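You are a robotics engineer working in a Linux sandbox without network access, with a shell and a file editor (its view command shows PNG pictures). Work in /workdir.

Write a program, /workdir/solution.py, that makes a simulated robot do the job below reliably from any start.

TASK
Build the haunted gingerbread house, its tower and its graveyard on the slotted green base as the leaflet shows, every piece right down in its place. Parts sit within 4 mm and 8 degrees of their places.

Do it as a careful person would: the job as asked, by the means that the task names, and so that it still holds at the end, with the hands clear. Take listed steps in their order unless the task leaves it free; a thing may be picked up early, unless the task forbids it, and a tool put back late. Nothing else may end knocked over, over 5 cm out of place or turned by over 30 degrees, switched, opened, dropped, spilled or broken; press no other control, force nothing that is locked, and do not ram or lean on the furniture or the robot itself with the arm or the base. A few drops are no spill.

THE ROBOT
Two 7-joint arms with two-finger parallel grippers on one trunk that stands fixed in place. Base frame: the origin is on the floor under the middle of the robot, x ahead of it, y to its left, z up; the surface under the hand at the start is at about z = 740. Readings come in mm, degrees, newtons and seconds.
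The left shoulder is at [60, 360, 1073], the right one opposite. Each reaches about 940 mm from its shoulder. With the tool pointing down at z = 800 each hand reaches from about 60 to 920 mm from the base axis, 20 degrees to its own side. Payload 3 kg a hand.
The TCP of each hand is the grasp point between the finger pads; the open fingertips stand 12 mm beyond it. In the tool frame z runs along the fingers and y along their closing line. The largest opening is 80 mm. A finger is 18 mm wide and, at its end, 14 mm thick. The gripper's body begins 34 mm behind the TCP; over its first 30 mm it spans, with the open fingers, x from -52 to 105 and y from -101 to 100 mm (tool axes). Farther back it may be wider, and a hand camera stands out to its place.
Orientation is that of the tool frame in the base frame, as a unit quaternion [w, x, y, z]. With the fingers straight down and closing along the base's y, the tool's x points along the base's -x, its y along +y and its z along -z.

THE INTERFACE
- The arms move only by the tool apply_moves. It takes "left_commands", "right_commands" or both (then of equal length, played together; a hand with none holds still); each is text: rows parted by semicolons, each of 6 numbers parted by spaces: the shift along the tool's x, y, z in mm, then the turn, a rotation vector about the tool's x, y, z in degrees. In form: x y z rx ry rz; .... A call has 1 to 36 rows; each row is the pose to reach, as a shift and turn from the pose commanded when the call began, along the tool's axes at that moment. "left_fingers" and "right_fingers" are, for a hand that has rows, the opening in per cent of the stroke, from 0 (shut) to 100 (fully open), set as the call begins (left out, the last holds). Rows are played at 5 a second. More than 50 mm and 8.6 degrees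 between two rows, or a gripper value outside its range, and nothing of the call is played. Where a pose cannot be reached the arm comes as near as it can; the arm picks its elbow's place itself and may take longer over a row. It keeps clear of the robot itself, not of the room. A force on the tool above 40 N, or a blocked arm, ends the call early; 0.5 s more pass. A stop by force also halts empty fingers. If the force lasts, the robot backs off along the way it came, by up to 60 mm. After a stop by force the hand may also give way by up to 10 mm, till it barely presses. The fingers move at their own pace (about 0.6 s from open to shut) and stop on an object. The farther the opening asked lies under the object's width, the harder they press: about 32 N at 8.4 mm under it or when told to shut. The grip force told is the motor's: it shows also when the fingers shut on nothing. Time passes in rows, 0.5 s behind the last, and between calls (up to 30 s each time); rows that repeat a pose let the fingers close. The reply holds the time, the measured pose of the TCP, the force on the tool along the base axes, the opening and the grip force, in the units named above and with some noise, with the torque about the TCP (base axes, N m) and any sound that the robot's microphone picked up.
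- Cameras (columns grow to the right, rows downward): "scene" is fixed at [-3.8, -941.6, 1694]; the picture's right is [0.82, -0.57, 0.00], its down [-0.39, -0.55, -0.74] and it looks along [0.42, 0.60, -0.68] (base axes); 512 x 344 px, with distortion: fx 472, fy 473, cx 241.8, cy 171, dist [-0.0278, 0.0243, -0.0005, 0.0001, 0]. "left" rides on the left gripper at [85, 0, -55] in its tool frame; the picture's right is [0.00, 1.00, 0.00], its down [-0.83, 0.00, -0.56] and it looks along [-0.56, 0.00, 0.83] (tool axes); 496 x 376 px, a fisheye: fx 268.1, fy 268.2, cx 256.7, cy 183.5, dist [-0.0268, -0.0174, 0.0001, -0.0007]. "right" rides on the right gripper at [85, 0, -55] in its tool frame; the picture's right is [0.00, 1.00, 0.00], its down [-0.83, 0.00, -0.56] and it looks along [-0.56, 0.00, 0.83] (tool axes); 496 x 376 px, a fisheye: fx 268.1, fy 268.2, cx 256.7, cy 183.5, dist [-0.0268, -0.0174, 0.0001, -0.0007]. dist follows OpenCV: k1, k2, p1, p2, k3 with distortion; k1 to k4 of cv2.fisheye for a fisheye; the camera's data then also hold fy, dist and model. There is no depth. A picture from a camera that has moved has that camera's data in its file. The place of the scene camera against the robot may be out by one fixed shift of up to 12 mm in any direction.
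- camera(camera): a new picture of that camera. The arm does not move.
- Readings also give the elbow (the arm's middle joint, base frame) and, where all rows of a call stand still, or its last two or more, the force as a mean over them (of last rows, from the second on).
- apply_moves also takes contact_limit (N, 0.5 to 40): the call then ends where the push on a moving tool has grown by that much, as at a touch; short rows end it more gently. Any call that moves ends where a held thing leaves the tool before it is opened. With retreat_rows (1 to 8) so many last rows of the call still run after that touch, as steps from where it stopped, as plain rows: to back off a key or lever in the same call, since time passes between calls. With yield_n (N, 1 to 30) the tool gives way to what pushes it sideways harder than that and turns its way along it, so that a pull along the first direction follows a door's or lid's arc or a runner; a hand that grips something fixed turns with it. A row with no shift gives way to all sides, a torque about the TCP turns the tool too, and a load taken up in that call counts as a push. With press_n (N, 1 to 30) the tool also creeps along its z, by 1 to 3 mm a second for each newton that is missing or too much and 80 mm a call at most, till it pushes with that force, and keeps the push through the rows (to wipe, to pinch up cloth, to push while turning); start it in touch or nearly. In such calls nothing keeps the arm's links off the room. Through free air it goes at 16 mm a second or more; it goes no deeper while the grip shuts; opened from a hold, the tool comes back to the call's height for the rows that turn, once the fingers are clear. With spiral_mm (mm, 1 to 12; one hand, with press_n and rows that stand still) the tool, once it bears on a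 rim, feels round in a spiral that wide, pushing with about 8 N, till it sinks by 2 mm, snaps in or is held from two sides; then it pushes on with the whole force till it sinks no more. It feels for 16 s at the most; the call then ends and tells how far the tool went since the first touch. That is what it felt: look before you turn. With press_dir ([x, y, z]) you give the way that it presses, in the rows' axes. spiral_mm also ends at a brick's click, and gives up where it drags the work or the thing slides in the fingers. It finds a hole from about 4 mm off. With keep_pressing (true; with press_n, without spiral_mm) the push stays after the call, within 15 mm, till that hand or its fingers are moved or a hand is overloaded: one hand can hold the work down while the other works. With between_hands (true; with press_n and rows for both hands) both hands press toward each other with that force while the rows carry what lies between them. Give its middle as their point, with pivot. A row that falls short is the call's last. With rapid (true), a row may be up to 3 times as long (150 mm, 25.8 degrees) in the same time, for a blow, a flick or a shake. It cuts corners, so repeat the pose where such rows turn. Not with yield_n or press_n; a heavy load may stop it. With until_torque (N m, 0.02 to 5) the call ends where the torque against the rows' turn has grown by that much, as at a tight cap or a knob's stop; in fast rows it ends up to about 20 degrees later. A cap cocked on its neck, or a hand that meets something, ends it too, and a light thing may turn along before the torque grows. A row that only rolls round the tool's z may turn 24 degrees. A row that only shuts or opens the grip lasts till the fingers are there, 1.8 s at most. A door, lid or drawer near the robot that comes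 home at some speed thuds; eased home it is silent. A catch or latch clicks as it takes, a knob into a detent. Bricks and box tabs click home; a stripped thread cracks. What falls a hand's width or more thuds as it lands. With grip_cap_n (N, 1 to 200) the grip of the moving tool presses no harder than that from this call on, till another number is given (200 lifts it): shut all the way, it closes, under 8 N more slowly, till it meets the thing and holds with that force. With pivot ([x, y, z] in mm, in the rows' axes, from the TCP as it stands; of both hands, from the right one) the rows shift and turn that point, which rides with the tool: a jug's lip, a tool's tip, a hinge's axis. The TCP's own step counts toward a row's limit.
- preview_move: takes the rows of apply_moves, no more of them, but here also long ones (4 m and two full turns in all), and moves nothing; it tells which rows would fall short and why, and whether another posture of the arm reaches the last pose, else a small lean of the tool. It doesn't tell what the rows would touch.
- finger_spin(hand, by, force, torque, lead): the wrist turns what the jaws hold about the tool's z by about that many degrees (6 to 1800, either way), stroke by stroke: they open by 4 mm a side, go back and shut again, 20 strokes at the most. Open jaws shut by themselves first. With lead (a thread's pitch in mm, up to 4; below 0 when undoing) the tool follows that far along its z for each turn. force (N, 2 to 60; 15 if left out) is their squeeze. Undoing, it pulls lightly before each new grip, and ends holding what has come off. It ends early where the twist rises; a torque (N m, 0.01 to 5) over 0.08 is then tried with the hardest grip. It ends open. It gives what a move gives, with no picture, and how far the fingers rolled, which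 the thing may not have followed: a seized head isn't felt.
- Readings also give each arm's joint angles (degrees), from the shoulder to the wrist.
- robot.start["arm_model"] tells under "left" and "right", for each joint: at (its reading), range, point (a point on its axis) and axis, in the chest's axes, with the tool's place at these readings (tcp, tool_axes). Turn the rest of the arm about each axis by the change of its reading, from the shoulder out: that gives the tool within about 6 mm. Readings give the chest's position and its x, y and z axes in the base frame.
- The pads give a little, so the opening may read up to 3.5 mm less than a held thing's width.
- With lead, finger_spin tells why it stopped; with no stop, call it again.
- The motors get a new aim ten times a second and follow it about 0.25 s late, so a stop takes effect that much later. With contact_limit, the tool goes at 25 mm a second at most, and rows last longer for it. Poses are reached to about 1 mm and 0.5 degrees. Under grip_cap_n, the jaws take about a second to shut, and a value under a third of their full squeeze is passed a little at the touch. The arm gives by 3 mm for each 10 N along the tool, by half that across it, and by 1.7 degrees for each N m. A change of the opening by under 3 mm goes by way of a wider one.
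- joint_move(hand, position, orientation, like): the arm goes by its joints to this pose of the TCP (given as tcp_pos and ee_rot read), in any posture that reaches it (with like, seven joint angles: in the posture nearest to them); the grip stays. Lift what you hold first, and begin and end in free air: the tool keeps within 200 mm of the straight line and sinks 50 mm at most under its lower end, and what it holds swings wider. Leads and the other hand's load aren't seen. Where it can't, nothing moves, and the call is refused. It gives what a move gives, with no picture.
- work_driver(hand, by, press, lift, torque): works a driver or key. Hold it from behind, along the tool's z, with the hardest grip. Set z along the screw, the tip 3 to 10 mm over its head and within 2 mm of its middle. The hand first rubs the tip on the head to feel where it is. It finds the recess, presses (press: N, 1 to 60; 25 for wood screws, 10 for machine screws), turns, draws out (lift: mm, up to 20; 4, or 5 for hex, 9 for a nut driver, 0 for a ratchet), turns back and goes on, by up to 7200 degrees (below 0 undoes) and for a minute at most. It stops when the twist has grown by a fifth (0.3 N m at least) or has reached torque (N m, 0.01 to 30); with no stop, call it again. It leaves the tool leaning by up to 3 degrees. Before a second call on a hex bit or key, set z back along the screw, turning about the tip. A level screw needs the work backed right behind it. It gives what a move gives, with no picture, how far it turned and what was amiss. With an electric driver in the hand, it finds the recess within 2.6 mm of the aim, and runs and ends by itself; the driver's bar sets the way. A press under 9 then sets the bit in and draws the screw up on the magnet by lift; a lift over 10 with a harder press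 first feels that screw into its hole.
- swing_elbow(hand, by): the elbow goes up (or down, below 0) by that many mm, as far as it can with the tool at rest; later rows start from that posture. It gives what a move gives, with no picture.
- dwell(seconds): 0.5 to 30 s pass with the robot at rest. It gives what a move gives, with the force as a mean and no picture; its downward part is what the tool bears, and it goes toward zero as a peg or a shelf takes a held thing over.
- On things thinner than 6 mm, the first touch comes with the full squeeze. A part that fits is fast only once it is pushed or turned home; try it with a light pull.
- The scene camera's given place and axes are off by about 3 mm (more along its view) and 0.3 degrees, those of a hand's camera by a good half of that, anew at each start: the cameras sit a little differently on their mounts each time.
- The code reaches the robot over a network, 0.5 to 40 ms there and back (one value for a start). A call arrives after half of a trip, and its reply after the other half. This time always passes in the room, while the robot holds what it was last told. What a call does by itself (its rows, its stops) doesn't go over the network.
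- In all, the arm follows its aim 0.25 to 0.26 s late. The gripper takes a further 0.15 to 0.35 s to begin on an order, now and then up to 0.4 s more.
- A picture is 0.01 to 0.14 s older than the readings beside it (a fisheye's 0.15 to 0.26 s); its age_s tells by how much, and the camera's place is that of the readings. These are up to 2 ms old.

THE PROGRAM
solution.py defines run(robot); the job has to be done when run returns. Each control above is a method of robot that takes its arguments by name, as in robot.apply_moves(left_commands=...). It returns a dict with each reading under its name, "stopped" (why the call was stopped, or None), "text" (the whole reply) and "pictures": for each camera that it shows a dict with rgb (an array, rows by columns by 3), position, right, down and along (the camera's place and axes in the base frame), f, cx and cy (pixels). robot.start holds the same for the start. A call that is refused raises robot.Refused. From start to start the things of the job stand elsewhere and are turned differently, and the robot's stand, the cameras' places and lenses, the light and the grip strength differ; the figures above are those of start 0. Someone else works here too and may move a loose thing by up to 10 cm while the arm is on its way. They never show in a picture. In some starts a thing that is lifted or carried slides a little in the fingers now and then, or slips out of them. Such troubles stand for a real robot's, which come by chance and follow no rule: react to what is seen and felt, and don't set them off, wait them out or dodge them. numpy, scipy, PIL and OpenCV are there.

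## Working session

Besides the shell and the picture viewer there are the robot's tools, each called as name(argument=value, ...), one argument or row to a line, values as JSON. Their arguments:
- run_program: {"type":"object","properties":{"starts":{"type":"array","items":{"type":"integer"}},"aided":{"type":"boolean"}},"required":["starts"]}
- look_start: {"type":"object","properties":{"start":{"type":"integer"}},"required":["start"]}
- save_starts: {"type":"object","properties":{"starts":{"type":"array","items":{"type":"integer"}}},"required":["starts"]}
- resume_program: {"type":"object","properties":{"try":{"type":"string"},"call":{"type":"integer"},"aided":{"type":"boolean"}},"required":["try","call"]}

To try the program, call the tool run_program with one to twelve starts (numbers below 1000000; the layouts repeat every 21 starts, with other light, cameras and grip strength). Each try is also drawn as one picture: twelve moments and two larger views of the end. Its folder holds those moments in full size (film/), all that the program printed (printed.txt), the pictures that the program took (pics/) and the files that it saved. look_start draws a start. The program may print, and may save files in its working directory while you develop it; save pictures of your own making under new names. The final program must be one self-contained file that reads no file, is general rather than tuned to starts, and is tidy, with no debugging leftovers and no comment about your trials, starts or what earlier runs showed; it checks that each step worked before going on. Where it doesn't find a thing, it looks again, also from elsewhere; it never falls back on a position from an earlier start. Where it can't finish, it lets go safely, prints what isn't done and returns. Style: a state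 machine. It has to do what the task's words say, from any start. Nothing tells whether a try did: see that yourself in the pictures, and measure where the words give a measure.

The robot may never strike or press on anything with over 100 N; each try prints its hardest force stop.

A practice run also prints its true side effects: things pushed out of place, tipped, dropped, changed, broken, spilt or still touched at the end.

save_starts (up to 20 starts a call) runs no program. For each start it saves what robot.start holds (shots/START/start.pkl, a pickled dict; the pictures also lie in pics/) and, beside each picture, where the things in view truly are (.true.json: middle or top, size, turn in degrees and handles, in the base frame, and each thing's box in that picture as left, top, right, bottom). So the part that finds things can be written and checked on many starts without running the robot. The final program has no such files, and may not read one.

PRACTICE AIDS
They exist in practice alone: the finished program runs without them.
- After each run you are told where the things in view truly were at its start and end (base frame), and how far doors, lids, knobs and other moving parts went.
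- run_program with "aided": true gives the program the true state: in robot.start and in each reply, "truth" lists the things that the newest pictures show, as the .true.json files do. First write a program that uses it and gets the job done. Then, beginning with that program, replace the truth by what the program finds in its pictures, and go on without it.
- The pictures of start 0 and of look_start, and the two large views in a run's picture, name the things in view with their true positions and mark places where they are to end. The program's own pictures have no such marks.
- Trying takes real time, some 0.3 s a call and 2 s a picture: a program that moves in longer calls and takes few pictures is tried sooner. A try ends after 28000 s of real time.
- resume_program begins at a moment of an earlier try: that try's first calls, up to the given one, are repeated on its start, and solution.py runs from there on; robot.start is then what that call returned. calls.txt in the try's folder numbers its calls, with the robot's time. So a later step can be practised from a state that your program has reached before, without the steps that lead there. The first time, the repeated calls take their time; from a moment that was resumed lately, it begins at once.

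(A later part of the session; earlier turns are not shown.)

```bash
cd /workdir/dev; cat src/70_search.py src/80_eyes.py
```

```text
# ----------------------------------------------------------------------------------------------
# Finding things in the pictures
# ----------------------------------------------------------------------------------------------

MAP_STEP = 4.0
MAP = np.stack(np.meshgrid(np.arange(250, 1200, MAP_STEP), np.arange(-800, 700, MAP_STEP), [0], indexing="ij"), -1)[:, :, 0]
MARKED = 0.1
NEIGHBOURS = np.array(list(product((0, -1, 1), repeat=3)), float)


@cache
def telling_spots(shape, count):
    """Spots of equal area, spread over the shape's telling faces."""
    spots = shape.spots
    if shape.radius > 100:
        spots = spots[(spots["colour"] != PALE) & (spots["normal"] @ (0, -0.3, 1) > 0.5)]
    total = np.cumsum(spots["area"])
    spots = spots[np.searchsorted(total, (np.arange(count) + 0.5) / count * total[-1])]
    spots["area"] = total[-1] / count
    return spots


def moved(poses, pivot, steps):
    """Each pose after each step (x, y, heading), the turn being about the pivot in its own frame."""
    pivots = carry(poses, pivot[None])[:, None, 0]
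    turns = Rotation.from_rotvec(np.outer(steps[:, 2], UP), degrees=True).as_matrix()
    result = np.tile(np.eye(4), (len(poses), len(steps), 1, 1))
    result[..., :3, :3] = turns @ poses[:, None, :3, :3]
    result[..., :3, 3] = pivots + steps * (1, 1, 0) - result[..., :3, :3] @ pivot
    return result


def turned_by_marks(views, kind, pose, others):
    """The pose turned about the part's own axis so that its marks lie where the views show them,
    and how well they then show. Marks that do not show leave the pose as it is."""
    if kind.marks is None:
        return pose, 0.0
    angles = np.arange(-180 / kind.faces, 180 / kind.faces, 2) if kind.faces < kind.sides else [0]
    poses = pose @ np.array([turn(z=angle) for angle in angles])
    shown, seen = mark_shares(views, kind, poses, others)
    marked = shown.max() / (seen[shown.argmax()] + 0.5)
    return poses[shown.argmax()] if marked > MARKED else pose, marked


@dataclass
class Sighting:
    pose: np.ndarray
    seated: bool
    verdict: Verdict
    fill: float
    marked: float = 0.0

    @property
    def worth(self):
        worth = self.verdict.edges + 0.4 * (self.fill - self.verdict.around) + 0.5 * self.marked + 0.08 * self.seated
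        return worth * self.verdict.seen / (self.verdict.seen + 50)


class Search:
    """The search for one thing: first for patches of its colours that nothing known explains, then
    for the poses that cover most of such a patch, which are then fitted and judged by their edges."""

    def __init__(self, views, world, thing):
        self.views, self.world, self.thing, self.shape = views, world, thing, thing.shape
        self.others = world.seen(thing)
        self.spots = telling_spots(self.shape, 200 if self.shape.radius > 100 else 70)
        self.pivot = self.spots["at"].mean(0)
        self.size = np.sqrt(np.mean(dot(self.spots["at"] - self.pivot, self.spots["at"] - self.pivot)))
        explained = [other for other in self.others if other is not world.bench and not (other is world.base and thing.kind)]
        screens = screens_of(explained) + ([(PATH, world.base.pose)] if thing.kind and not thing.seated else [])
        self.fields = [view.field * view.bare(screens) for view in views]
        self.clues = [{colour: (self.chance(view, colour) - 0.35) * field for colour in np.unique(self.spots["colour"])}
                      for view, field in zip(views, self.fields)]

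    def chance(self, view, colour):
        if colour not in (PALE, STONE):
            return view.chances(colour)
        return view.chances(colour) * np.maximum(view.relief, 1 - view.bare(screens_of([self.world.bench])))

    def resting(self, poses):
        """The poses at the height at which the thing would rest."""
        if self.thing.kind:
            return self.world.laid_down(self.shape, poses)
        poses[..., 2, 3] = self.thing.level
        return poses

    def seeds(self, count):
        """The middles of the likeliest patches on a map of the table."""
        points = MAP.copy()
        if self.thing.kind:
            points[..., 2] = self.world.floor(points) + 0.9 * self.size
        else:
            points[..., 2] = self.thing.level + self.pivot[2]
        colours = [colour for colour in self.clues[0] if (self.spots["colour"] == colour).mean() > 0.15]
        sums = np.zeros((1 + len(colours), *MAP.shape[:2]), np.float32)
        for view, field, clues in zip(self.views, self.fields, self.clues):
            pixels, pictures = view.pixels(points), [field] + [np.abs(clues[colour] + 0.35 * field) for colour in colours]
            sums += view.scale(points) * np.array([sample(picture, pixels) for picture in pictures])
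        shares = [cv2.GaussianBlur((total / (sums[0] + 0.5)) ** 1.5, (0, 0), 0.4 * self.size / MAP_STEP) for total in sums[1:]]
        share = np.prod(shares, axis=0) ** (1 / len(shares))
        if self.thing.kind:
            ways = np.rint(circle(1.5 * self.shape.radius / MAP_STEP, 16)[:8]).astype(int)
            share -= 0.8 * np.max([np.minimum(np.roll(share, way, (0, 1)), np.roll(share, -way, (0, 1))) for way in ways], axis=0)
        found = []
        while len(found) < count and share.max() > 0.05:
            cell = np.unravel_index(share.argmax(), share.shape)
            found.append(points[cell])
            share[np.linalg.norm(points - points[cell], axis=-1) < 1.5 * self.size] = 0
        return found

    def cover(self, poses, chosen):
        """For each pose, the clues that the thing would cover in the chosen views, and its area there."""
        at, normals = carry(poses, self.spots["at"]), self.spots["normal"] @ np.swapaxes(poses[..., :3, :3], -1, -2)
        total, area = np.zeros((2, *poses.shape[:-2]))
        for number in chosen:
            view, sight = self.views[number], self.views[number].eye - at
            pixels = view.pixels(at)
            sizes = np.maximum(0, np.einsum("...i,...i", sight, normals)) * np.einsum("...i,...i", sight, sight) ** -1.5
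            for colour, clue in self.clues[number].items():
                which = self.spots["colour"] == colour
                total += dot(sample(clue, pixels[..., which, :]), sizes[..., which])
            area += dot(sample(self.fields[number], pixels), sizes)
        return total, area

    def best_views(self, place, count=5):
        """The numbers of the views that show most of what is at this place."""
        points = place + self.size * np.vstack([np.zeros(3), np.eye(3), -np.eye(3)[:2]])
        worths = np.array([sample(field, view.pixels(points)).mean() * view.scale(place)
                           for view, field in zip(self.views, self.fields)])
        return [number for number in np.argsort(-worths)[:count] if worths[number] > 0.15]

    def stands(self):
        """The ways in which the thing may stand or lie, by its tilt. The bench and the leaflet face the robot."""
        kind = self.thing.kind
        if kind:
            spans = [(tilt, 0, 360 if tilt % 180 else 360 / kind.sides) for tilt in kind.rests]
        else:
            spans = [(0, 0, 360) if self.thing is self.world.base else (0, -130, -49)]
        return [np.array([turn(z=heading) @ turn(x=tilt) for heading in np.arange(*span, 20)]) for tilt, *span in spans]

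    def rough_poses(self, seed, stands, chosen):
        """The poses near the seed that cover most, each unlike the others."""
        poses, step = shift(*seed) @ stands @ shift(*-self.pivot), 0.45 * self.size
        steps = np.array([(x, y, 0) for x, y in product(range(-2, 3), repeat=2)], float)
        for keep, share in ((6, 1), (4, 0.5), (3, 0.25), (3, 0.12)):
            trials = self.resting(moved(poses, self.pivot, steps * (step, step, 20) * share))
            totals = self.cover(trials, chosen)[0]
            ranked, poses, steps = trials[np.arange(len(trials)), totals.argmax(1)][np.argsort(-totals.max(1))], [], NEIGHBOURS
            for pose in ranked:
                if len(poses) < keep and all(apart(pose, other)[1] > 35 for other in poses):
                    poses.append(pose)
            poses = np.array(poses)
        return poses

    def sighting(self, pose, seated, chosen):
        """The pose fitted to the chosen views, and what they say of it."""
        views, kind = [self.views[number] for number in chosen], self.thing.kind
        if not kind:
            guess, reaches = level_guess(self.thing, pose), (16, 10, 6, 3, 2)
        elif seated:
            guess, reaches = level_guess(self.thing, pose, 1.0, 0.3, 0.5, 1.0 if kind.sides == 2 else 10), (3, 2)
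        elif kind.peg and angle_between(pose[:3, 2], UP) < 3:
            guess, reaches = level_guess(self.thing, pose, 8, 0.4, 0.3, 20), (5, 3.5, 2.5, 2)
        else:
            guess, reaches = level_guess(self.thing, pose, 8, 2, 4, 20), (5, 3.5, 2.5, 2)
        fit(views, [guess], self.others, reaches)
        pose, marked = turned_by_marks(views, kind, guess.pose, self.others) if kind else (guess.pose, 0.0)
        if kind and not seated:
            pose[2, 3] = max(pose[2, 3], self.resting(pose)[2, 3])
        total, area = self.cover(pose, chosen)
        return Sighting(pose, seated, judge(views, self.shape, pose, self.others), total / (0.65 * area + 1e-12), marked)

    def sightings(self, seed):
        chosen = self.best_views(seed, 5 if self.thing.kind else 8)
        if not chosen:
            return []
        trials = [(pose, False) for stands in self.stands() for pose in self.rough_poses(seed, stands, chosen)]
        if self.thing.kind:
            sockets = map(self.world.goal, self.world.sockets(self.thing))
            trials += [(pose, True) for pose in sockets if np.linalg.norm((pose[:3, 3] - seed)[:2]) < 25]
        return [self.sighting(pose, seated, chosen) for pose, seated in trials]

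    def best(self, seeds):
        return max((found for seed in seeds for found in self.sightings(seed)), key=lambda found: found.worth, default=None)


# ----------------------------------------------------------------------------------------------
# Looking
# ----------------------------------------------------------------------------------------------

# The right hand's stops for a survey, in the bench's frame (x, y, z, heading); the left's are their mirror images.
SURVEY_STOPS = ((90, -130, 255, -10), (420, -110, 255, 15), (300, 20, 255, 0), (130, 0, 200, 80), (-40, 0, 180, -50))
# Poses of a camera that looks at the origin from one unit away.
OUTLOOKS = np.array([turn(z=heading) @ turn(x=-90 - rise) @ shift(z=-1) @ turn(z=roll)
                     for heading, rise, roll in product(range(0, 360, 20), (22, 38, 55, 75), (180, 135, 225, 90, 270))])
SEARCH_ORDER = ("roof", "spire", "wide drum", "slim drum", "chimney", "pumpkin", "window gable", "door gable",
                "side wall", "tree", "fence", "gravestone", "ghost")
LIKELY, CLEAR = 0.45, 0.35


class Eyes:
    """Takes pictures with the hands' cameras and keeps the world in step with them."""

    def __init__(self, body):
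        self.body, self.world = body, body.world
        self.cameras, self.calibrated = {hand: Camera() for hand in HANDS}, False

    def grippers(self, *hands):
        return [(gripper_shape(round(self.body.gap(hand))), self.body.tool(hand)) for hand in hands]

    def look(self, *hands):
        """New views, one from each of these hands, brought into line with the base and the bench."""
        body = self.body
        body.rest()
        pictures = [body.robot.camera(camera=hand)["pictures"][hand] for hand in hands]
        body.drifts.update({hand: np.eye(4) for hand in hands})
        body.place_loads()
        views = [View(picture, self.cameras[hand], self.grippers(*HANDS)) for hand, picture in zip(hands, pictures)]
        if self.calibrated:
            self.align(views, [self.world.base, self.world.bench], (4.5, 3, 2, 1.5))
        return views

    def align(self, views, grounds, reaches, across=0.6, heading=0.15):
        """Fits new views and these grounds to each other, and notes the drifts of the hands that took them."""
        guesses = [level_guess(ground, ground.pose, across, heading=heading) for ground in grounds]
        fit(views, guesses, self.world.seen(), reaches, drifting=True)
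        for guess in guesses:
            self.world.put_ground(guess.thing, guess.pose)
        for hand, view in product(HANDS, views):
            if view.camera is self.cameras[hand]:
                self.body.drifts[hand] = view.given @ view.drift @ inverse(view.given)
        for view in views:
            view.grippers = self.grippers(*HANDS)
        self.body.place_loads()

    def lens(self, hand):
        return self.body.tool(hand) @ LENS

    def outlook(self, hand, spots, distances, others, taken):
        """The cost and the posture of this hand's best view of these spots (places and normals) past the
        other things. It is to look along none of the lines of sight already taken."""
        body, arm, (at, normals) = self.body, self.body.arms[hand], spots
        lenses = np.tile(OUTLOOKS, (len(distances), 1, 1, 1))
        lenses[..., :3, 3] = at.mean(0) + lenses[..., :3, 3] * np.reshape(distances, (-1, 1, 1))
        lenses = lenses.reshape(-1, 4, 4)
        tools = lenses @ inverse(LENS)
        joints, costs = arm.solve(tools)
        costs += (angle_between(tools[:, :3, 2], -UP) / 60) ** 2 + np.linalg.norm(lenses[:, :3, 3] - at.mean(0), axis=1) / 90
        costs += np.linalg.norm((joints - body.joints(hand)) * JOINT_WEIGHTS, axis=1) / 120
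        costs += sum(5 * (lenses[:, :3, 2] @ sight).clip(-1 if body.loads[OTHER[hand]] else 0, 1) ** 2 for sight in taken)
        balls = body.balls(OTHER[hand]) if body.loads[OTHER[hand]] else body.arms[OTHER[hand]].trunk
        screens = screens_of(others) + (self.grippers(OTHER[hand]) if body.loads[OTHER[hand]] else [])
        live = np.nonzero(np.isfinite(costs))[0]
        live = live[body.room_along(hand, joints[live], body.terrain(), balls + (0, 0, 0, 12), STROKE) > 14]
        eyes, which = np.unique(lenses[live, :3, 3].round(), axis=0, return_inverse=True)
        shown = np.array([dot(unit(eye - at), normals).clip(0, 0.6) @ in_sight(eye, at, screens) for eye in eyes])
        if not shown.any():
            return np.inf, None
        costs = costs[live] + 6 * (1 - shown[which.ravel()] / shown.max())
        return costs.min(), joints[live[costs.argmin()]]

    def move_to_see(self, hands, thing, taken=(), distances=(170, 230), spots=None):
        """Brings the best placed of these hands to where its camera sees the thing, or these spots of it,
        well. Returns that hand, or None."""
        spots = telling_spots(thing.shape, 40) if spots is None else spots
        spots = carry(thing.pose, spots["at"]), spots["normal"] @ thing.pose[:3, :3].T
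        outlooks = {hand: self.outlook(hand, spots, distances, self.world.seen(thing), taken) for hand in hands}
        hand = min(hands, key=lambda hand: outlooks[hand][0])
        if outlooks[hand][1] is None:
            return None
        self.body.travel(hand, outlooks[hand][1], STROKE if self.body.gap(hand) < STROKE - 5 else None)
        return hand

    def look_closely(self, thing, views=(), **options):
        """A close view of the thing, if one can be had, from a side that these views do not show it from."""
        taken = [unit(thing.middle - view.eye) for view in views]
        hand = self.move_to_see(HANDS, thing, taken, **options)
        return self.look(hand) if hand else []

    def find_ground(self, thing, views, seeds=1):
        """Searches the views for the base, the bench or the leaflet. Returns whether it was found."""
        search = Search(views, self.world, thing)
        found = search.best(search.seeds(seeds))
        if found is None or found.worth < CLEAR:
            return False
        if thing.pose is None or thing is self.world.leaflet:
            thing.pose = found.pose
        else:
            self.world.put_ground(thing, found.pose)
        return True

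    def shows(self, ground, views):
        verdict = judge(views, ground.shape, ground.pose, self.world.seen(ground))
        return verdict.edges > 0.55 or verdict.seen < 150

    def follow_ground(self, ground, views):
        """Fits new views to the base or the bench alone, searching for it if it has moved. Returns whether they show it."""
        self.align(views, [ground], (2, 1.5))
        if not self.shows(ground, views):
            self.align(views, [ground], (12, 8, 5, 3, 1.5), 10, 4)
        if not self.shows(ground, views) and self.find_ground(ground, views):
            self.align(views, [ground], (4.5, 3, 2, 1.5), 3, 1)
        return self.shows(ground, views)

    def calibrate(self, views):
        """Fits the base, the bench, the cameras' mounts and the views' drifts together."""
        world = self.world
        guesses = [level_guess(ground, ground.pose) for ground in (world.base, world.bench)]
        fit(views, guesses, world.seen(), (6, 4, 3, 2, 1.5), True, list(self.cameras.values()))
        for guess in guesses:
            world.put_ground(guess.thing, guess.pose)
        self.calibrated = True

    def first_sight(self):
        """Finds the base and the bench roughly, from where the hands are or else from above the table."""
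        world, body = self.world, self.body
        views = self.look(*HANDS)
        for ahead, aside in ((0, 0), (150, 100), (150, -150)):
            if all(thing.pose is not None or self.find_ground(thing, views) for thing in (world.base, world.bench)):
                return
            for hand, arm in body.arms.items():
                above = shift(430 + ahead, (1 + aside / 360) * arm.shoulder[1] / 1.5, 1120) @ DOWN
                body.travel(hand, arm.solve(above[None])[0][0])
                views += self.look(hand)
        raise Setback("the base or its mat is not to be seen")

    def survey_views(self, aside):
        """Views of the whole bench, from stops that are moved aside by so much."""
        views = []
        for hand, side in zip(HANDS, (-1, 1)):
            stops = [shift(side * (x + aside), y - abs(aside), z) @ turn(z=90 + side * heading) for x, y, z, heading in SURVEY_STOPS]
            postures, strains = self.body.arms[hand].solve(self.world.bench.pose @ np.array(stops) @ DOWN)
            for joints in postures[np.isfinite(strains)]:
                self.body.travel(hand, joints, STROKE if self.body.gap(hand) < STROKE - 5 else None)
                views += self.look(hand)
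            self.body.park(hand)
        return views

    def take(self, part, found):
        part.pose, part.seated, part.doubt = found.pose, found.seated, 0 if found.seated else 1
        part.faced = part.kind.faces < part.kind.sides and (found.marked > MARKED or part.faced)

    def confirm(self, part, views):
        """Fits the part to the views near where it was. Returns whether they show it there."""
        found = Search(views, self.world, part).sighting(part.pose, part.seated, range(len(views)))
        if found.worth > LIKELY:
            self.take(part, found)
        return found.worth > LIKELY

    def search(self, part, views, seeds=None):
        """Searches the views for the part, all over or near the seeds. Returns whether it was found."""
        part.pose, part.seated, part.faced = None, False, False
        search = Search(views, self.world, part)
        found = search.best(search.seeds(5 if part.name == "ghost" else 3) if seeds is None else seeds)
        if found is not None and found.worth > LIKELY:
            self.take(part, found)
        return part.pose is not None

    def make_sure(self, part, views):
        """Takes close views of a part that a search has found, until they agree with the search."""
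        close = []
        for _ in range(4):
            before = part.pose
            close += self.look_closely(part, close)
            if not self.search(part, views + close, None if part.name == "ghost" else [part.middle]):
                if not self.search(part, views + close):
                    return
            same = np.linalg.norm(carry(before, part.shape.middle) - part.middle) < 6
            if same and angle_between(before[:3, 2], part.pose[:3, 2]) < 12:
                break
        self.find_face(part, close)

    def find_face(self, part, views):
        """Looks at a part that has one face from further sides, until that face is seen."""
        views = list(views)
        while part.kind.faces == 1 and not part.faced and len(views) < 4:
            close = self.look_closely(part, views)
            views += close
            if not close or not self.confirm(part, views):
                return

    def survey(self, aside):
        """Looks the whole bench over and finds the parts that are not in their places yet."""
        world = self.world
        if world.bench.pose is None or world.base.pose is None:
            self.first_sight()
        views = self.survey_views(aside)
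        if not (self.find_ground(world.base, views) and self.find_ground(world.bench, views)):
            raise Setback("the base or its mat is not to be seen")
        self.calibrate(views)
        self.find_ground(world.leaflet, views, 3)
        spare = sorted(world.spare_parts(), key=lambda part: SEARCH_ORDER.index(part.name))
        for part in spare:
            racks = [socket for socket in world.sockets(part) if socket.on == "bench" and socket.kind == part.name]
            if part.pose is None and part.kind.sides == 2 and racks:
                part.pose, part.seated = world.goal(racks[0]), True
        doubted = [part for part in spare if part.pose is None or not self.confirm(part, views)]
        for part in doubted:
            part.pose = None
        for part in [part for part in doubted if self.search(part, views)]:
            self.make_sure(part, views)

    def find_again(self, part):
        """Looks for a part around where it was last known to be. Returns whether it was found."""
        views = []
        for _ in range(2):
            views += self.look_closely(part, views, distances=(300,))
        last = part.pose
        if views and self.search(part, views):
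            self.make_sure(part, views)
        return part.pose is not None and part.pose is not last

    def measure_load(self, hand, views):
        """Fits the part in this hand to the views. Returns whether they show it there."""
        part, in_tool = self.body.loads[hand]
        tool, others, best = self.body.tool(hand), self.world.seen(part), (0, None)
        frame = tool @ shift(z=PAD_Z)
        for x, z, swing in [(0, 0, 0)] + list(product((0, -5, 5), (0, 5), (0, -14, 14))):
            first = frame @ shift(x, 0, z) @ turn(y=swing) @ inverse(frame) @ tool @ in_tool
            guess = Guess(part, first, frame, (3, 1.5, 3, 1.5, 8, 1.5))
            fit(views, [guess], others, (4, 3, 2, 1.5))
            best = max(best, (judge(views, part.shape, guess.pose, others).edges, guess.pose), key=lambda found: found[0])
            if best[0] > 0.62:
                break
        if best[0] < CLEAR:
            return False
        part.pose, marked = turned_by_marks(views, part.kind, best[1], others)
        part.faced |= part.kind.faces < part.kind.sides and marked > MARKED
        self.body.loads[hand] = part, inverse(tool) @ part.pose
        return True

    def measure_seat(self, part, views):
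        """The pose that the views give a part that was let go in a socket; None if they do not show it there."""
        guess = level_guess(part, part.pose, 2, 2, 2.5, 3)
        others = self.world.seen(part)
        fit(views, [guess], others, (4, 3, 2, 1.5))
        verdict = judge(views, part.shape, guess.pose, others)
        pose, marked = turned_by_marks(views, part.kind, guess.pose, others)
        part.faced |= part.kind.faces < part.kind.sides and marked > MARKED
        return pose if verdict.edges > CLEAR else None
```

```bash
cd /workdir/dev; cat src/90_builder.py hooks.py build.py ed.py rp.py
```

```text
# ----------------------------------------------------------------------------------------------
# The job
# ----------------------------------------------------------------------------------------------

class State(Enum):
    SURVEY = auto()
    PLAN = auto()
    FIND = auto()
    PICK = auto()
    CARRY = auto()
    INSERT = auto()
    CHECK = auto()
    RECOVER = auto()
    FINISH = auto()
    DONE = auto()


@dataclass
class Aim:
    """Where the part in the hand is to go: the place, its twist there, the arm's posture and the opening to let go."""
    place: Place
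    twist: int
    joints: np.ndarray
    opening: float


# Where a part may wait to be measured, in the frame of its goal.
HOVERS = [(x, y, z) for z in (22, 36, 60, 100) for x, y in ((0, 0), (0, 8), (0, -8), (8, 0), (-8, 0))]
TOUCH, SEATED = 6.0, 2.2
MOST_STEPS = 45


class Builder:
    """The state machine. Each state is a method that returns the next one."""

    def __init__(self, robot):
        self.world = World()
        self.body = Body(robot, self.world)
        self.eyes = Eyes(self.body)
        self.leg = self.aim = self.origin = None
        self.early, self.surveys, self.steps, self.misses = [], 0, Counter(), Counter()

    def run(self):
        state = State.SURVEY
        while state is not State.DONE:
            self.steps[len(self.world.open_places())] += 1
            if max(self.steps.values()) > MOST_STEPS:
                state = State.FINISH
            try:
                state = getattr(self, state.name.lower())()
            except (Setback, self.body.robot.Refused) as setback:
                print(f"{state.name.lower()}: {setback}")
                state = State.DONE if state is State.FINISH else State.RECOVER
        for place in self.world.open_places():
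            print(f"not done: step {place.step}, {place.kind}")

    def survey(self):
        self.surveys += 1
        self.eyes.survey((0, 40, -40)[(self.surveys - 1) % 3])
        self.early = shut_in(self.world, self.body.arms)
        return State.PLAN

    def plan(self):
        world, arms = self.world, self.body.arms
        if not world.open_places():
            return State.FINISH
        while self.early:
            self.leg = leg_aside(world, arms, self.early.pop())
            if self.leg:
                return State.PICK
        self.leg = best_leg(world, arms, world.open_places()[0])
        if self.leg:
            return State.PICK
        self.misses["way"] += 1
        return State.SURVEY if self.misses["way"] < 4 else State.FINISH

    def find(self):
        if self.eyes.find_again(self.leg.part):
            return State.PLAN
        self.leg.part.pose = None
        return State.SURVEY

    def pick(self):
        body, leg = self.body, self.leg
        hand, part, planned = leg.hand, leg.part, leg.part.pose
        hover = planned @ leg.grasp @ shift(z=-APPROACH)
        body.travel(hand, body.arms[hand].solve(hover[None], leg.joints[None])[0][0], leg.opening)
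        if not self.eyes.confirm(part, self.eyes.look(hand)):
            return State.FIND
        distance, angle = apart(planned @ leg.grasp, part.pose @ leg.grasp)
        if distance > 5 or angle > 10:
            return State.PLAN
        tool = part.pose @ leg.grasp
        body.slide(hand, tool @ shift(z=-28))
        if body.slide(hand, tool, 5, contact_limit=TOUCH):
            body.slide(hand, hover)
            print(f"pick: the fingers met something at the {part.name}")
            return State.FIND
        body.settle(hand, tool, 0.7)
        body.fingers(hand, 0)
        if not -5 < body.gap(hand) - leg.width < 3:
            body.fingers(hand, leg.opening)
            body.slide(hand, hover)
            print(f"pick: the fingers did not close on the {part.name}")
            return State.FIND
        in_tool = inverse(body.tool(hand)) @ part.pose
        in_tool[1, 3] = inverse(leg.grasp)[1, 3]
        self.origin = Place(0, part.name, inverse(self.world.bench.pose) @ part.pose, "bench", part.seated)
        body.loads[hand], part.seated, part.doubt, self.aim = (part, in_tool), False, 0, None
        body.play(hand, [shift(z=z) @ body.tool(hand) for z in (4, 10, 20, APPROACH)])
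        self.keep_hold()
        return State.CARRY

    def keep_hold(self):
        """Checks that the part is still in the fingers."""
        self.body.place_loads()
        if self.body.gap(self.leg.hand) < min(3, self.leg.width - 4):
            raise Setback(f"the {self.leg.part.name} has left the fingers")

    def goal(self):
        return self.world.goal(self.aim.place) @ self.leg.part.kind.twist(self.aim.twist)

    def take_aim(self):
        """Chooses where and how the part can be let go as it now sits in the fingers."""
        body, leg = self.body, self.leg
        (part, in_tool), arm, terrain = body.loads[leg.hand], body.arms[leg.hand], body.terrain()
        twists = np.arange(part.kind.sides)
        grasps = Grasps(np.array([[part.kind.twist(side) @ inverse(in_tool)] for side in twists]), np.array([leg.width]), np.zeros(1))
        places = [leg.place] * (self.misses[leg.place] % 4 < 3) + self.world.sockets(part) + [self.origin]
        for place in places:
            end = stances(terrain, arm, grasps, self.world.goal(place), place.socket)
            costs = end.put_cost[:, 0] + np.linalg.norm((end.joints[:, 0] - body.joints(leg.hand)) * JOINT_WEIGHTS, axis=1) / 150
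            if place is leg.place and place is self.world.open_places()[0]:
                costs += heading_costs(part)
            if self.aim and self.aim.place is place:
                costs += 2 * np.array([apart(tool, body.tool(leg.hand))[1] > 9 for tool in end.tools[:, 0]])
            elif place is leg.place:
                costs += 1.5 * (twists != leg.twist)
            if costs.min() < np.inf:
                twist = costs.argmin()
                self.aim = Aim(place, twist, end.joints[twist, 0], end.put_opening[twist, 0])
                return
        raise Setback(f"there is nowhere to put the {part.name} as it is held")

    def hover_posture(self):
        """A posture that holds the part over its goal, with some room around it."""
        body, hand, goal = self.body, self.leg.hand, self.goal()
        level = turn(z=yaw_of(goal))[:3, :3]
        tools = np.array([shift(*(level @ hover)) @ goal @ inverse(body.loads[hand][1]) for hover in HOVERS])
        postures, strains = body.arms[hand].solve(tools, np.tile(self.aim.joints, (len(tools), 1)))
        rooms = body.room_along(hand, postures, body.terrain(), body.arms[OTHER[hand]].trunk, self.leg.width)
        return postures[np.where(np.isfinite(strains), np.minimum(rooms, 5), -np.inf).argmax()]

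    def carry(self):
        body, eyes, hand, part = self.body, self.eyes, self.leg.hand, self.leg.part
        self.take_aim()
        body.travel(hand, self.hover_posture())
        self.keep_hold()
        watcher = eyes.move_to_see([OTHER[hand]], part, [unit(part.middle - eyes.lens(hand)[:3, 3])])
        views = eyes.look(hand, *[watcher] * bool(watcher))
        self.keep_hold()
        ground, below = self.world.ground(self.aim.place), self.world.below(self.aim.place)
        if not eyes.follow_ground(ground, views):
            raise Setback(f"the {ground.name} is not where it was")
        if below and not eyes.confirm(below.part, views):
            raise Setback(f"the {below.kind} is not in its place")
        if not eyes.measure_load(hand, views):
            raise Setback(f"the {part.name} does not show in the fingers")
        self.take_aim()
        goal = self.goal()
        aside, angle = np.linalg.norm((goal - part.pose)[:2, 3]), apart(goal, part.pose)[1]
        return State.INSERT if aside < 14 and angle < 12 else State.CARRY

    def insert(self):
        body, hand, part, socket = self.body, self.leg.hand, self.leg.part, self.aim.place.socket
        tool = self.goal() @ inverse(body.loads[hand][1])
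        hover, above = body.tool(hand), shift(z=PEG + 2.5) @ tool

        def height():
            return body.tool(hand)[2, 3] - tool[2, 3]

        stopped = body.slide(hand, shift(z=max(height(), PEG + 6)) @ tool, 5, contact_limit=TOUCH)
        stopped = stopped or body.slide(hand, above, 4, contact_limit=TOUCH)
        if not stopped:
            body.settle(hand, above, 0.3)
            body.slide(hand, shift(z=-2) @ tool, 2, contact_limit=TOUCH if socket else 3)
        if socket and SEATED < height() < PEG + 4:
            down = body.tool(hand)[:3, :3].T @ -UP
            body.play(hand, [body.tool(hand)], press_n=9, spiral_mm=3, press_dir=down.round(4).tolist())
        short = height()
        if short > (SEATED if socket else 5):
            body.play(hand, [shift(z=rise) @ body.tool(hand) for rise in np.linspace(0, hover[2, 3] - body.tool(hand)[2, 3], 4)])
            self.misses[self.aim.place] += 1
            raise Setback(f"the {part.name} stopped {short:.0f} mm short")
        self.keep_hold()
        self.let_go(self.aim.opening)
        part.seated = socket
        return State.CHECK

    def let_go(self, opening):
        body, hand = self.body, self.leg.hand
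        body.fingers(hand, opening)
        body.loads[hand] = None
        body.play(hand, [body.tool(hand) @ shift(z=-back) for back in (4, 12, 24, APPROACH)])

    def check(self):
        eyes, part, place = self.eyes, self.leg.part, self.aim.place
        if not place.socket:
            part.doubt = 2
            return State.PLAN
        views = eyes.look(*HANDS)
        eyes.follow_ground(self.world.ground(place), views)
        pose, goal = eyes.measure_seat(part, views), self.goal()
        if pose is None:
            return State.FIND
        part.pose = pose
        if np.linalg.norm((pose - goal)[:3, 3]) > 3 or angle_between(pose[:3, 2], UP) > 5:
            print(f"check: the {part.name} does not sit right")
            part.seated = False
            return State.PLAN
        heading = yaw_of(pose) if part.kind.sides == ROUND else yaw_of(goal)
        part.pose = shift(*pose[:2, 3], goal[2, 3]) @ turn(z=heading)
        if place.step and place.kind == part.name and place is self.world.open_places()[0] and self.faces_right(part, place):
            place.part = part
        return State.PLAN

    def faces_right(self, part, place):
        """Whether a part with one face looks the way that the leaflet shows, or can be turned no better."""
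        if part.kind.faces > 1:
            return True
        self.eyes.find_face(part, [])
        self.misses["face"] += 1
        return not part.faced or self.misses["face"] > 3 or apart(part.pose, self.world.goal(place))[1] < 6

    def recover(self):
        body = self.body
        body.rest()
        if self.leg is None or body.loads[self.leg.hand] is None:
            return State.SURVEY
        try:
            self.keep_hold()
        except Setback:
            body.loads[self.leg.hand] = None
            self.leg.part.pose = self.world.laid_down(self.leg.part.shape, self.leg.part.pose)
            return State.FIND
        return State.CARRY

    def finish(self):
        body = self.body
        for hand in HANDS:
            if body.loads[hand]:
                body.slide(hand, shift(z=-300) @ body.tool(hand), 5, contact_limit=3)
                self.let_go(min(STROKE, self.leg.width + 12))
        for hand in HANDS:
            body.park(hand)
        return State.DONE


def run(robot):
    Builder(robot).run()
import time, pickle, resource
_T0=time.time(); _LOG=[]; _B=[None]
def _r(a,n=1): return np.round(np.asarray(a,float),n).tolist()
def _tw(a,b):
    d=inverse(a)@b; return _r(np.r_[d[:3,3],rotation_vector(d[:3,:3])])
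def _wrap(cls,name,after):
    f=getattr(cls,name)
    def g(self,*a,**k):
        r=f(self,*a,**k); after(self,r,*a,**k); return r
    setattr(cls,name,g)
def _state(name):
    f=getattr(Builder,name)
    def g(self):
        c=time.process_time(); _B[0]=self
        try: r=f(self); return r
        finally:
            l=self.leg
            print(f"[{self.body.reading['clock']:.0f}s c{_N[0]} p{_N[1]} cpu{time.process_time()-c:.1f}] {name}"+(f" {l.part.name} {l.hand} cost {l.cost:.1f} w{l.width:.0f} lean {angle_between((l.part.pose@l.grasp)[:3,2],-UP):.0f} -> {l.place.on} {l.place.kind} step {l.place.step}" if l and name=='plan' and l.part.pose is not None else ''),flush=True)
            w=self.world
            _LOG.append((name,_N[0],_N[1],[(t.pose,t.seated,t.faced,t.doubt) for t in [w.base,w.bench,w.leaflet]+w.parts],[w.parts.index(p.part) if p.part else None for p in w.places],{h:(c.mount,c.tints) for h,c in self.eyes.cameras.items()} if name=='survey' else None))
            pickle.dump((_LOG,_V),open('log.pkl','wb'))
    setattr(Builder,name,g)
for _n in State:
    if _n is not State.DONE: _state(_n.name.lower())
_N=[0,0]; _V=[]
class _Robot:
    def __init__(s,r): s.r=r; s.start=r.start; s.Refused=r.Refused
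    def __getattr__(s,n):
        def g(**k):
            _N[0]+=1; _N[1]+=n=='camera'
            r=getattr(s.r,n)(**k)
            if n=='apply_moves' and (r['stopped'] or 'spiral_mm' in k):
                h='left' if 'left_commands' in k else 'right'
                print('      stop:',str(r['stopped'])[:70],'F',r[h+'_contact_force'],[v for q,v in r.items() if 'first touch' in q])
            return r
        return g
def _look(self,r,*hands):
    b=self.body; w=self.world
    for h,v in zip(hands,r): _V.append((h,[(b.gap(x),b.tool(x)) for x in HANDS],[t.pose for t in [w.base,w.bench,w.leaflet]+w.parts],self.cameras[h].mount,{x:(w.parts.index(l[0]),l[1]) for x,l in b.loads.items() if l},v.drift))
_wrap(Eyes,'look',_look)
_wrap(Eyes,'follow_ground',lambda s,r,g,V:print('    drift',[_r(twist_of(v.drift)) for v in V]))
_judge=judge; _last=[None]
def judge(views,shape,pose,others):
    _last[0]=_judge(views,shape,pose,others); return _last[0]
def _moved(cls,name,get):
    f=getattr(cls,name)
    def g(self,*a,**k):
        t=get(self,*a); p=None if t.pose is None else t.pose.copy(); r=f(self,*a,**k); q=r if isinstance(r,np.ndarray) else t.pose; v=_last[0]
        print(f"    {name} {t.name}",r is not None and r is not False,_tw(p,q) if p is not None and q is not None else None if q is None else (_r(q[:3,3]),round(angle_between(q[:3,2],UP))),f"e{v.edges:.2f} n{v.seen:.0f}" if v else '', 'faced' if t.faced else '')
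        return r
    setattr(cls,name,g)
for _n in ('follow_ground','confirm','search','measure_seat','find_ground'): _moved(Eyes,_n,lambda s,t,*a:t)
_moved(Eyes,'measure_load',lambda s,h,*a:s.body.loads[h][0])
_wrap(Eyes,'calibrate',lambda s,r,v:print('    mounts',[_tw(np.eye(4),c.mount) for c in s.cameras.values()]))
_lg=Builder.let_go
def _let_go(self,o):
    h=self.leg.hand
    if self.aim: print('    release',_tw(self.goal(),self.leg.part.pose),'F',self.body.reading[h+'_contact_force'],'gap',self.body.gap(h),'lean %.0f'%angle_between(self.body.tool(h)[:3,2],-UP))
    _lg(self,o)
Builder.let_go=_let_go
def run(robot):
    Builder(_Robot(robot)).run()
    print('real %.0f s, cpu %.0f s, mem %.0f MB'%(time.time()-_T0,time.process_time(),resource.getrusage(0).ru_maxrss/1000))
import glob,sys
src=''.join(open(f).read() for f in sorted(glob.glob('/workdir/dev/src/*.py'))).rstrip()+'\n'
open('/workdir/dev/sol.py','w').write(src)
if len(sys.argv)>1:
    extra=''.join('\n\n'+open(f'/workdir/dev/{a}.py').read() for a in sys.argv[1:] if a!='final')
    open('/workdir/solution.py','w').write(src+extra)
def sub(f,a,b,n=1):
    f='/workdir/dev/src/'+f; s=open(f).read(); assert s.count(a)>=1,(f,a); assert n==0 or s.count(a)==n,(f,a,s.count(a)); open(f,'w').write(s.replace(a,b))
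def cut(f,a,b,new):
    "replace from the start of a up to the start of b (None: end of file)"
    f='/workdir/dev/src/'+f; s=open(f).read(); i=s.index(a); j=len(s) if b is None else s.index(b,i+1); open(f,'w').write(s[:i]+new+s[j:])
from data import *
class Run:
    def __init__(s,n):
        s.d=sorted(glob.glob(f'/workdir/runs/*_start{n}' if isinstance(n,int) else f'/workdir/runs/{n}'))[-1]
        s.L,s.V=pickle.load(open(s.d+'/log.pkl','rb'))
        s.files=[f for f in sorted(glob.glob(s.d+'/pics/*.png')) if '/000_' not in f]
        s.cams={h:Camera() for h in HANDS}
        for l in s.L:
            if l[5]:
                for h in HANDS: s.cams[h].mount,s.cams[h].tints=l[5][h][:2]
                break
    def view(s,p):
        "p counts from 1, as in the printed log"
        h,g,poses,mount,loads=s.V[p-1][:5]; t=s.cams[h].tints.copy()
        v=View(pic(s.files[p-1]),s.cams[h],[(gripper_shape(round(a)),T) for a,T in g]); v.hand=h; v.n=p; v.loads=loads; v.tools=dict(zip(HANDS,[T for a,T in g]))
        if len(s.V[p-1])>5: v.drift=s.V[p-1][5]
        if t.any(): s.cams[h].tints=t
        return v
    def world(s,p,after=True):
        "the world after the state that took picture p, or as it was when p was taken"
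        w=World(); l=next(l for l in s.L if l[2]>=p) if after else [l for l in s.L if l[2]<p][-1]
        T=[w.base,w.bench,w.leaflet]+w.parts
        for t,x in zip(T,l[3]): t.pose,t.seated,t.faced,t.doubt=x
        if not after:
            for t,x in zip(T,s.V[p-1][2]): t.pose=x
            for h,(i,it) in s.V[p-1][4].items(): w.parts[i].pose=s.V[p-1][1][HANDS.index(h)][1]@it
        for pl,i in zip(w.places,l[4]): pl.part=None if i is None else w.parts[i]
        return w
    def show(s,ps,name=None,k=1,cols=3,m=1.5,after=True,n=330):
        ims=[]
        for p in ps:
            v=s.view(p); w=s.world(p,after)
            if name:
                c=[q for q in w.seen() if q.name==name]; t=min(c,key=lambda q:min(np.linalg.norm(q.middle-T[:3,3]) for T in v.tools.values()))
                cc=v.pixels(t.middle); r=t.shape.radius*v.scale(t.middle)*m
                ims.append(text(cv2.resize(overlay(v,w.seen(),n/2/r,(cc[0]-r,cc[1]-r,cc[0]+r,cc[1]+r)),(n,n)),f'{p} {v.hand}'))
            else: ims.append(text(overlay(v,w.seen(),k),f'{p} {v.hand}'))
        grid(ims,cols)
if __name__=='__main__':
    a=sys.argv; R=Run(int(a[1]) if a[1].isdigit() else a[1]); ps=list(map(int,a[2].split(',')))
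    R.show(ps,a[3].replace('_',' ') if len(a)>3 and a[3]!='-' else None,cols=min(len(ps),4 if len(a)>3 and a[3]!='-' else 3),after=len(a)<5)
```

```bash
cd /workdir/dev; python build.py hooks; python -c "import ast;ast.parse(open('/workdir/solution.py').read())"; free -m; ls /workdir/runs | tail -3
```

```text
               total        used        free      shared  buff/cache   available
Mem:            3987         356        3568          13         282        3630
Swap:              0           0           0
013_start62
013_start63
014_start64
```

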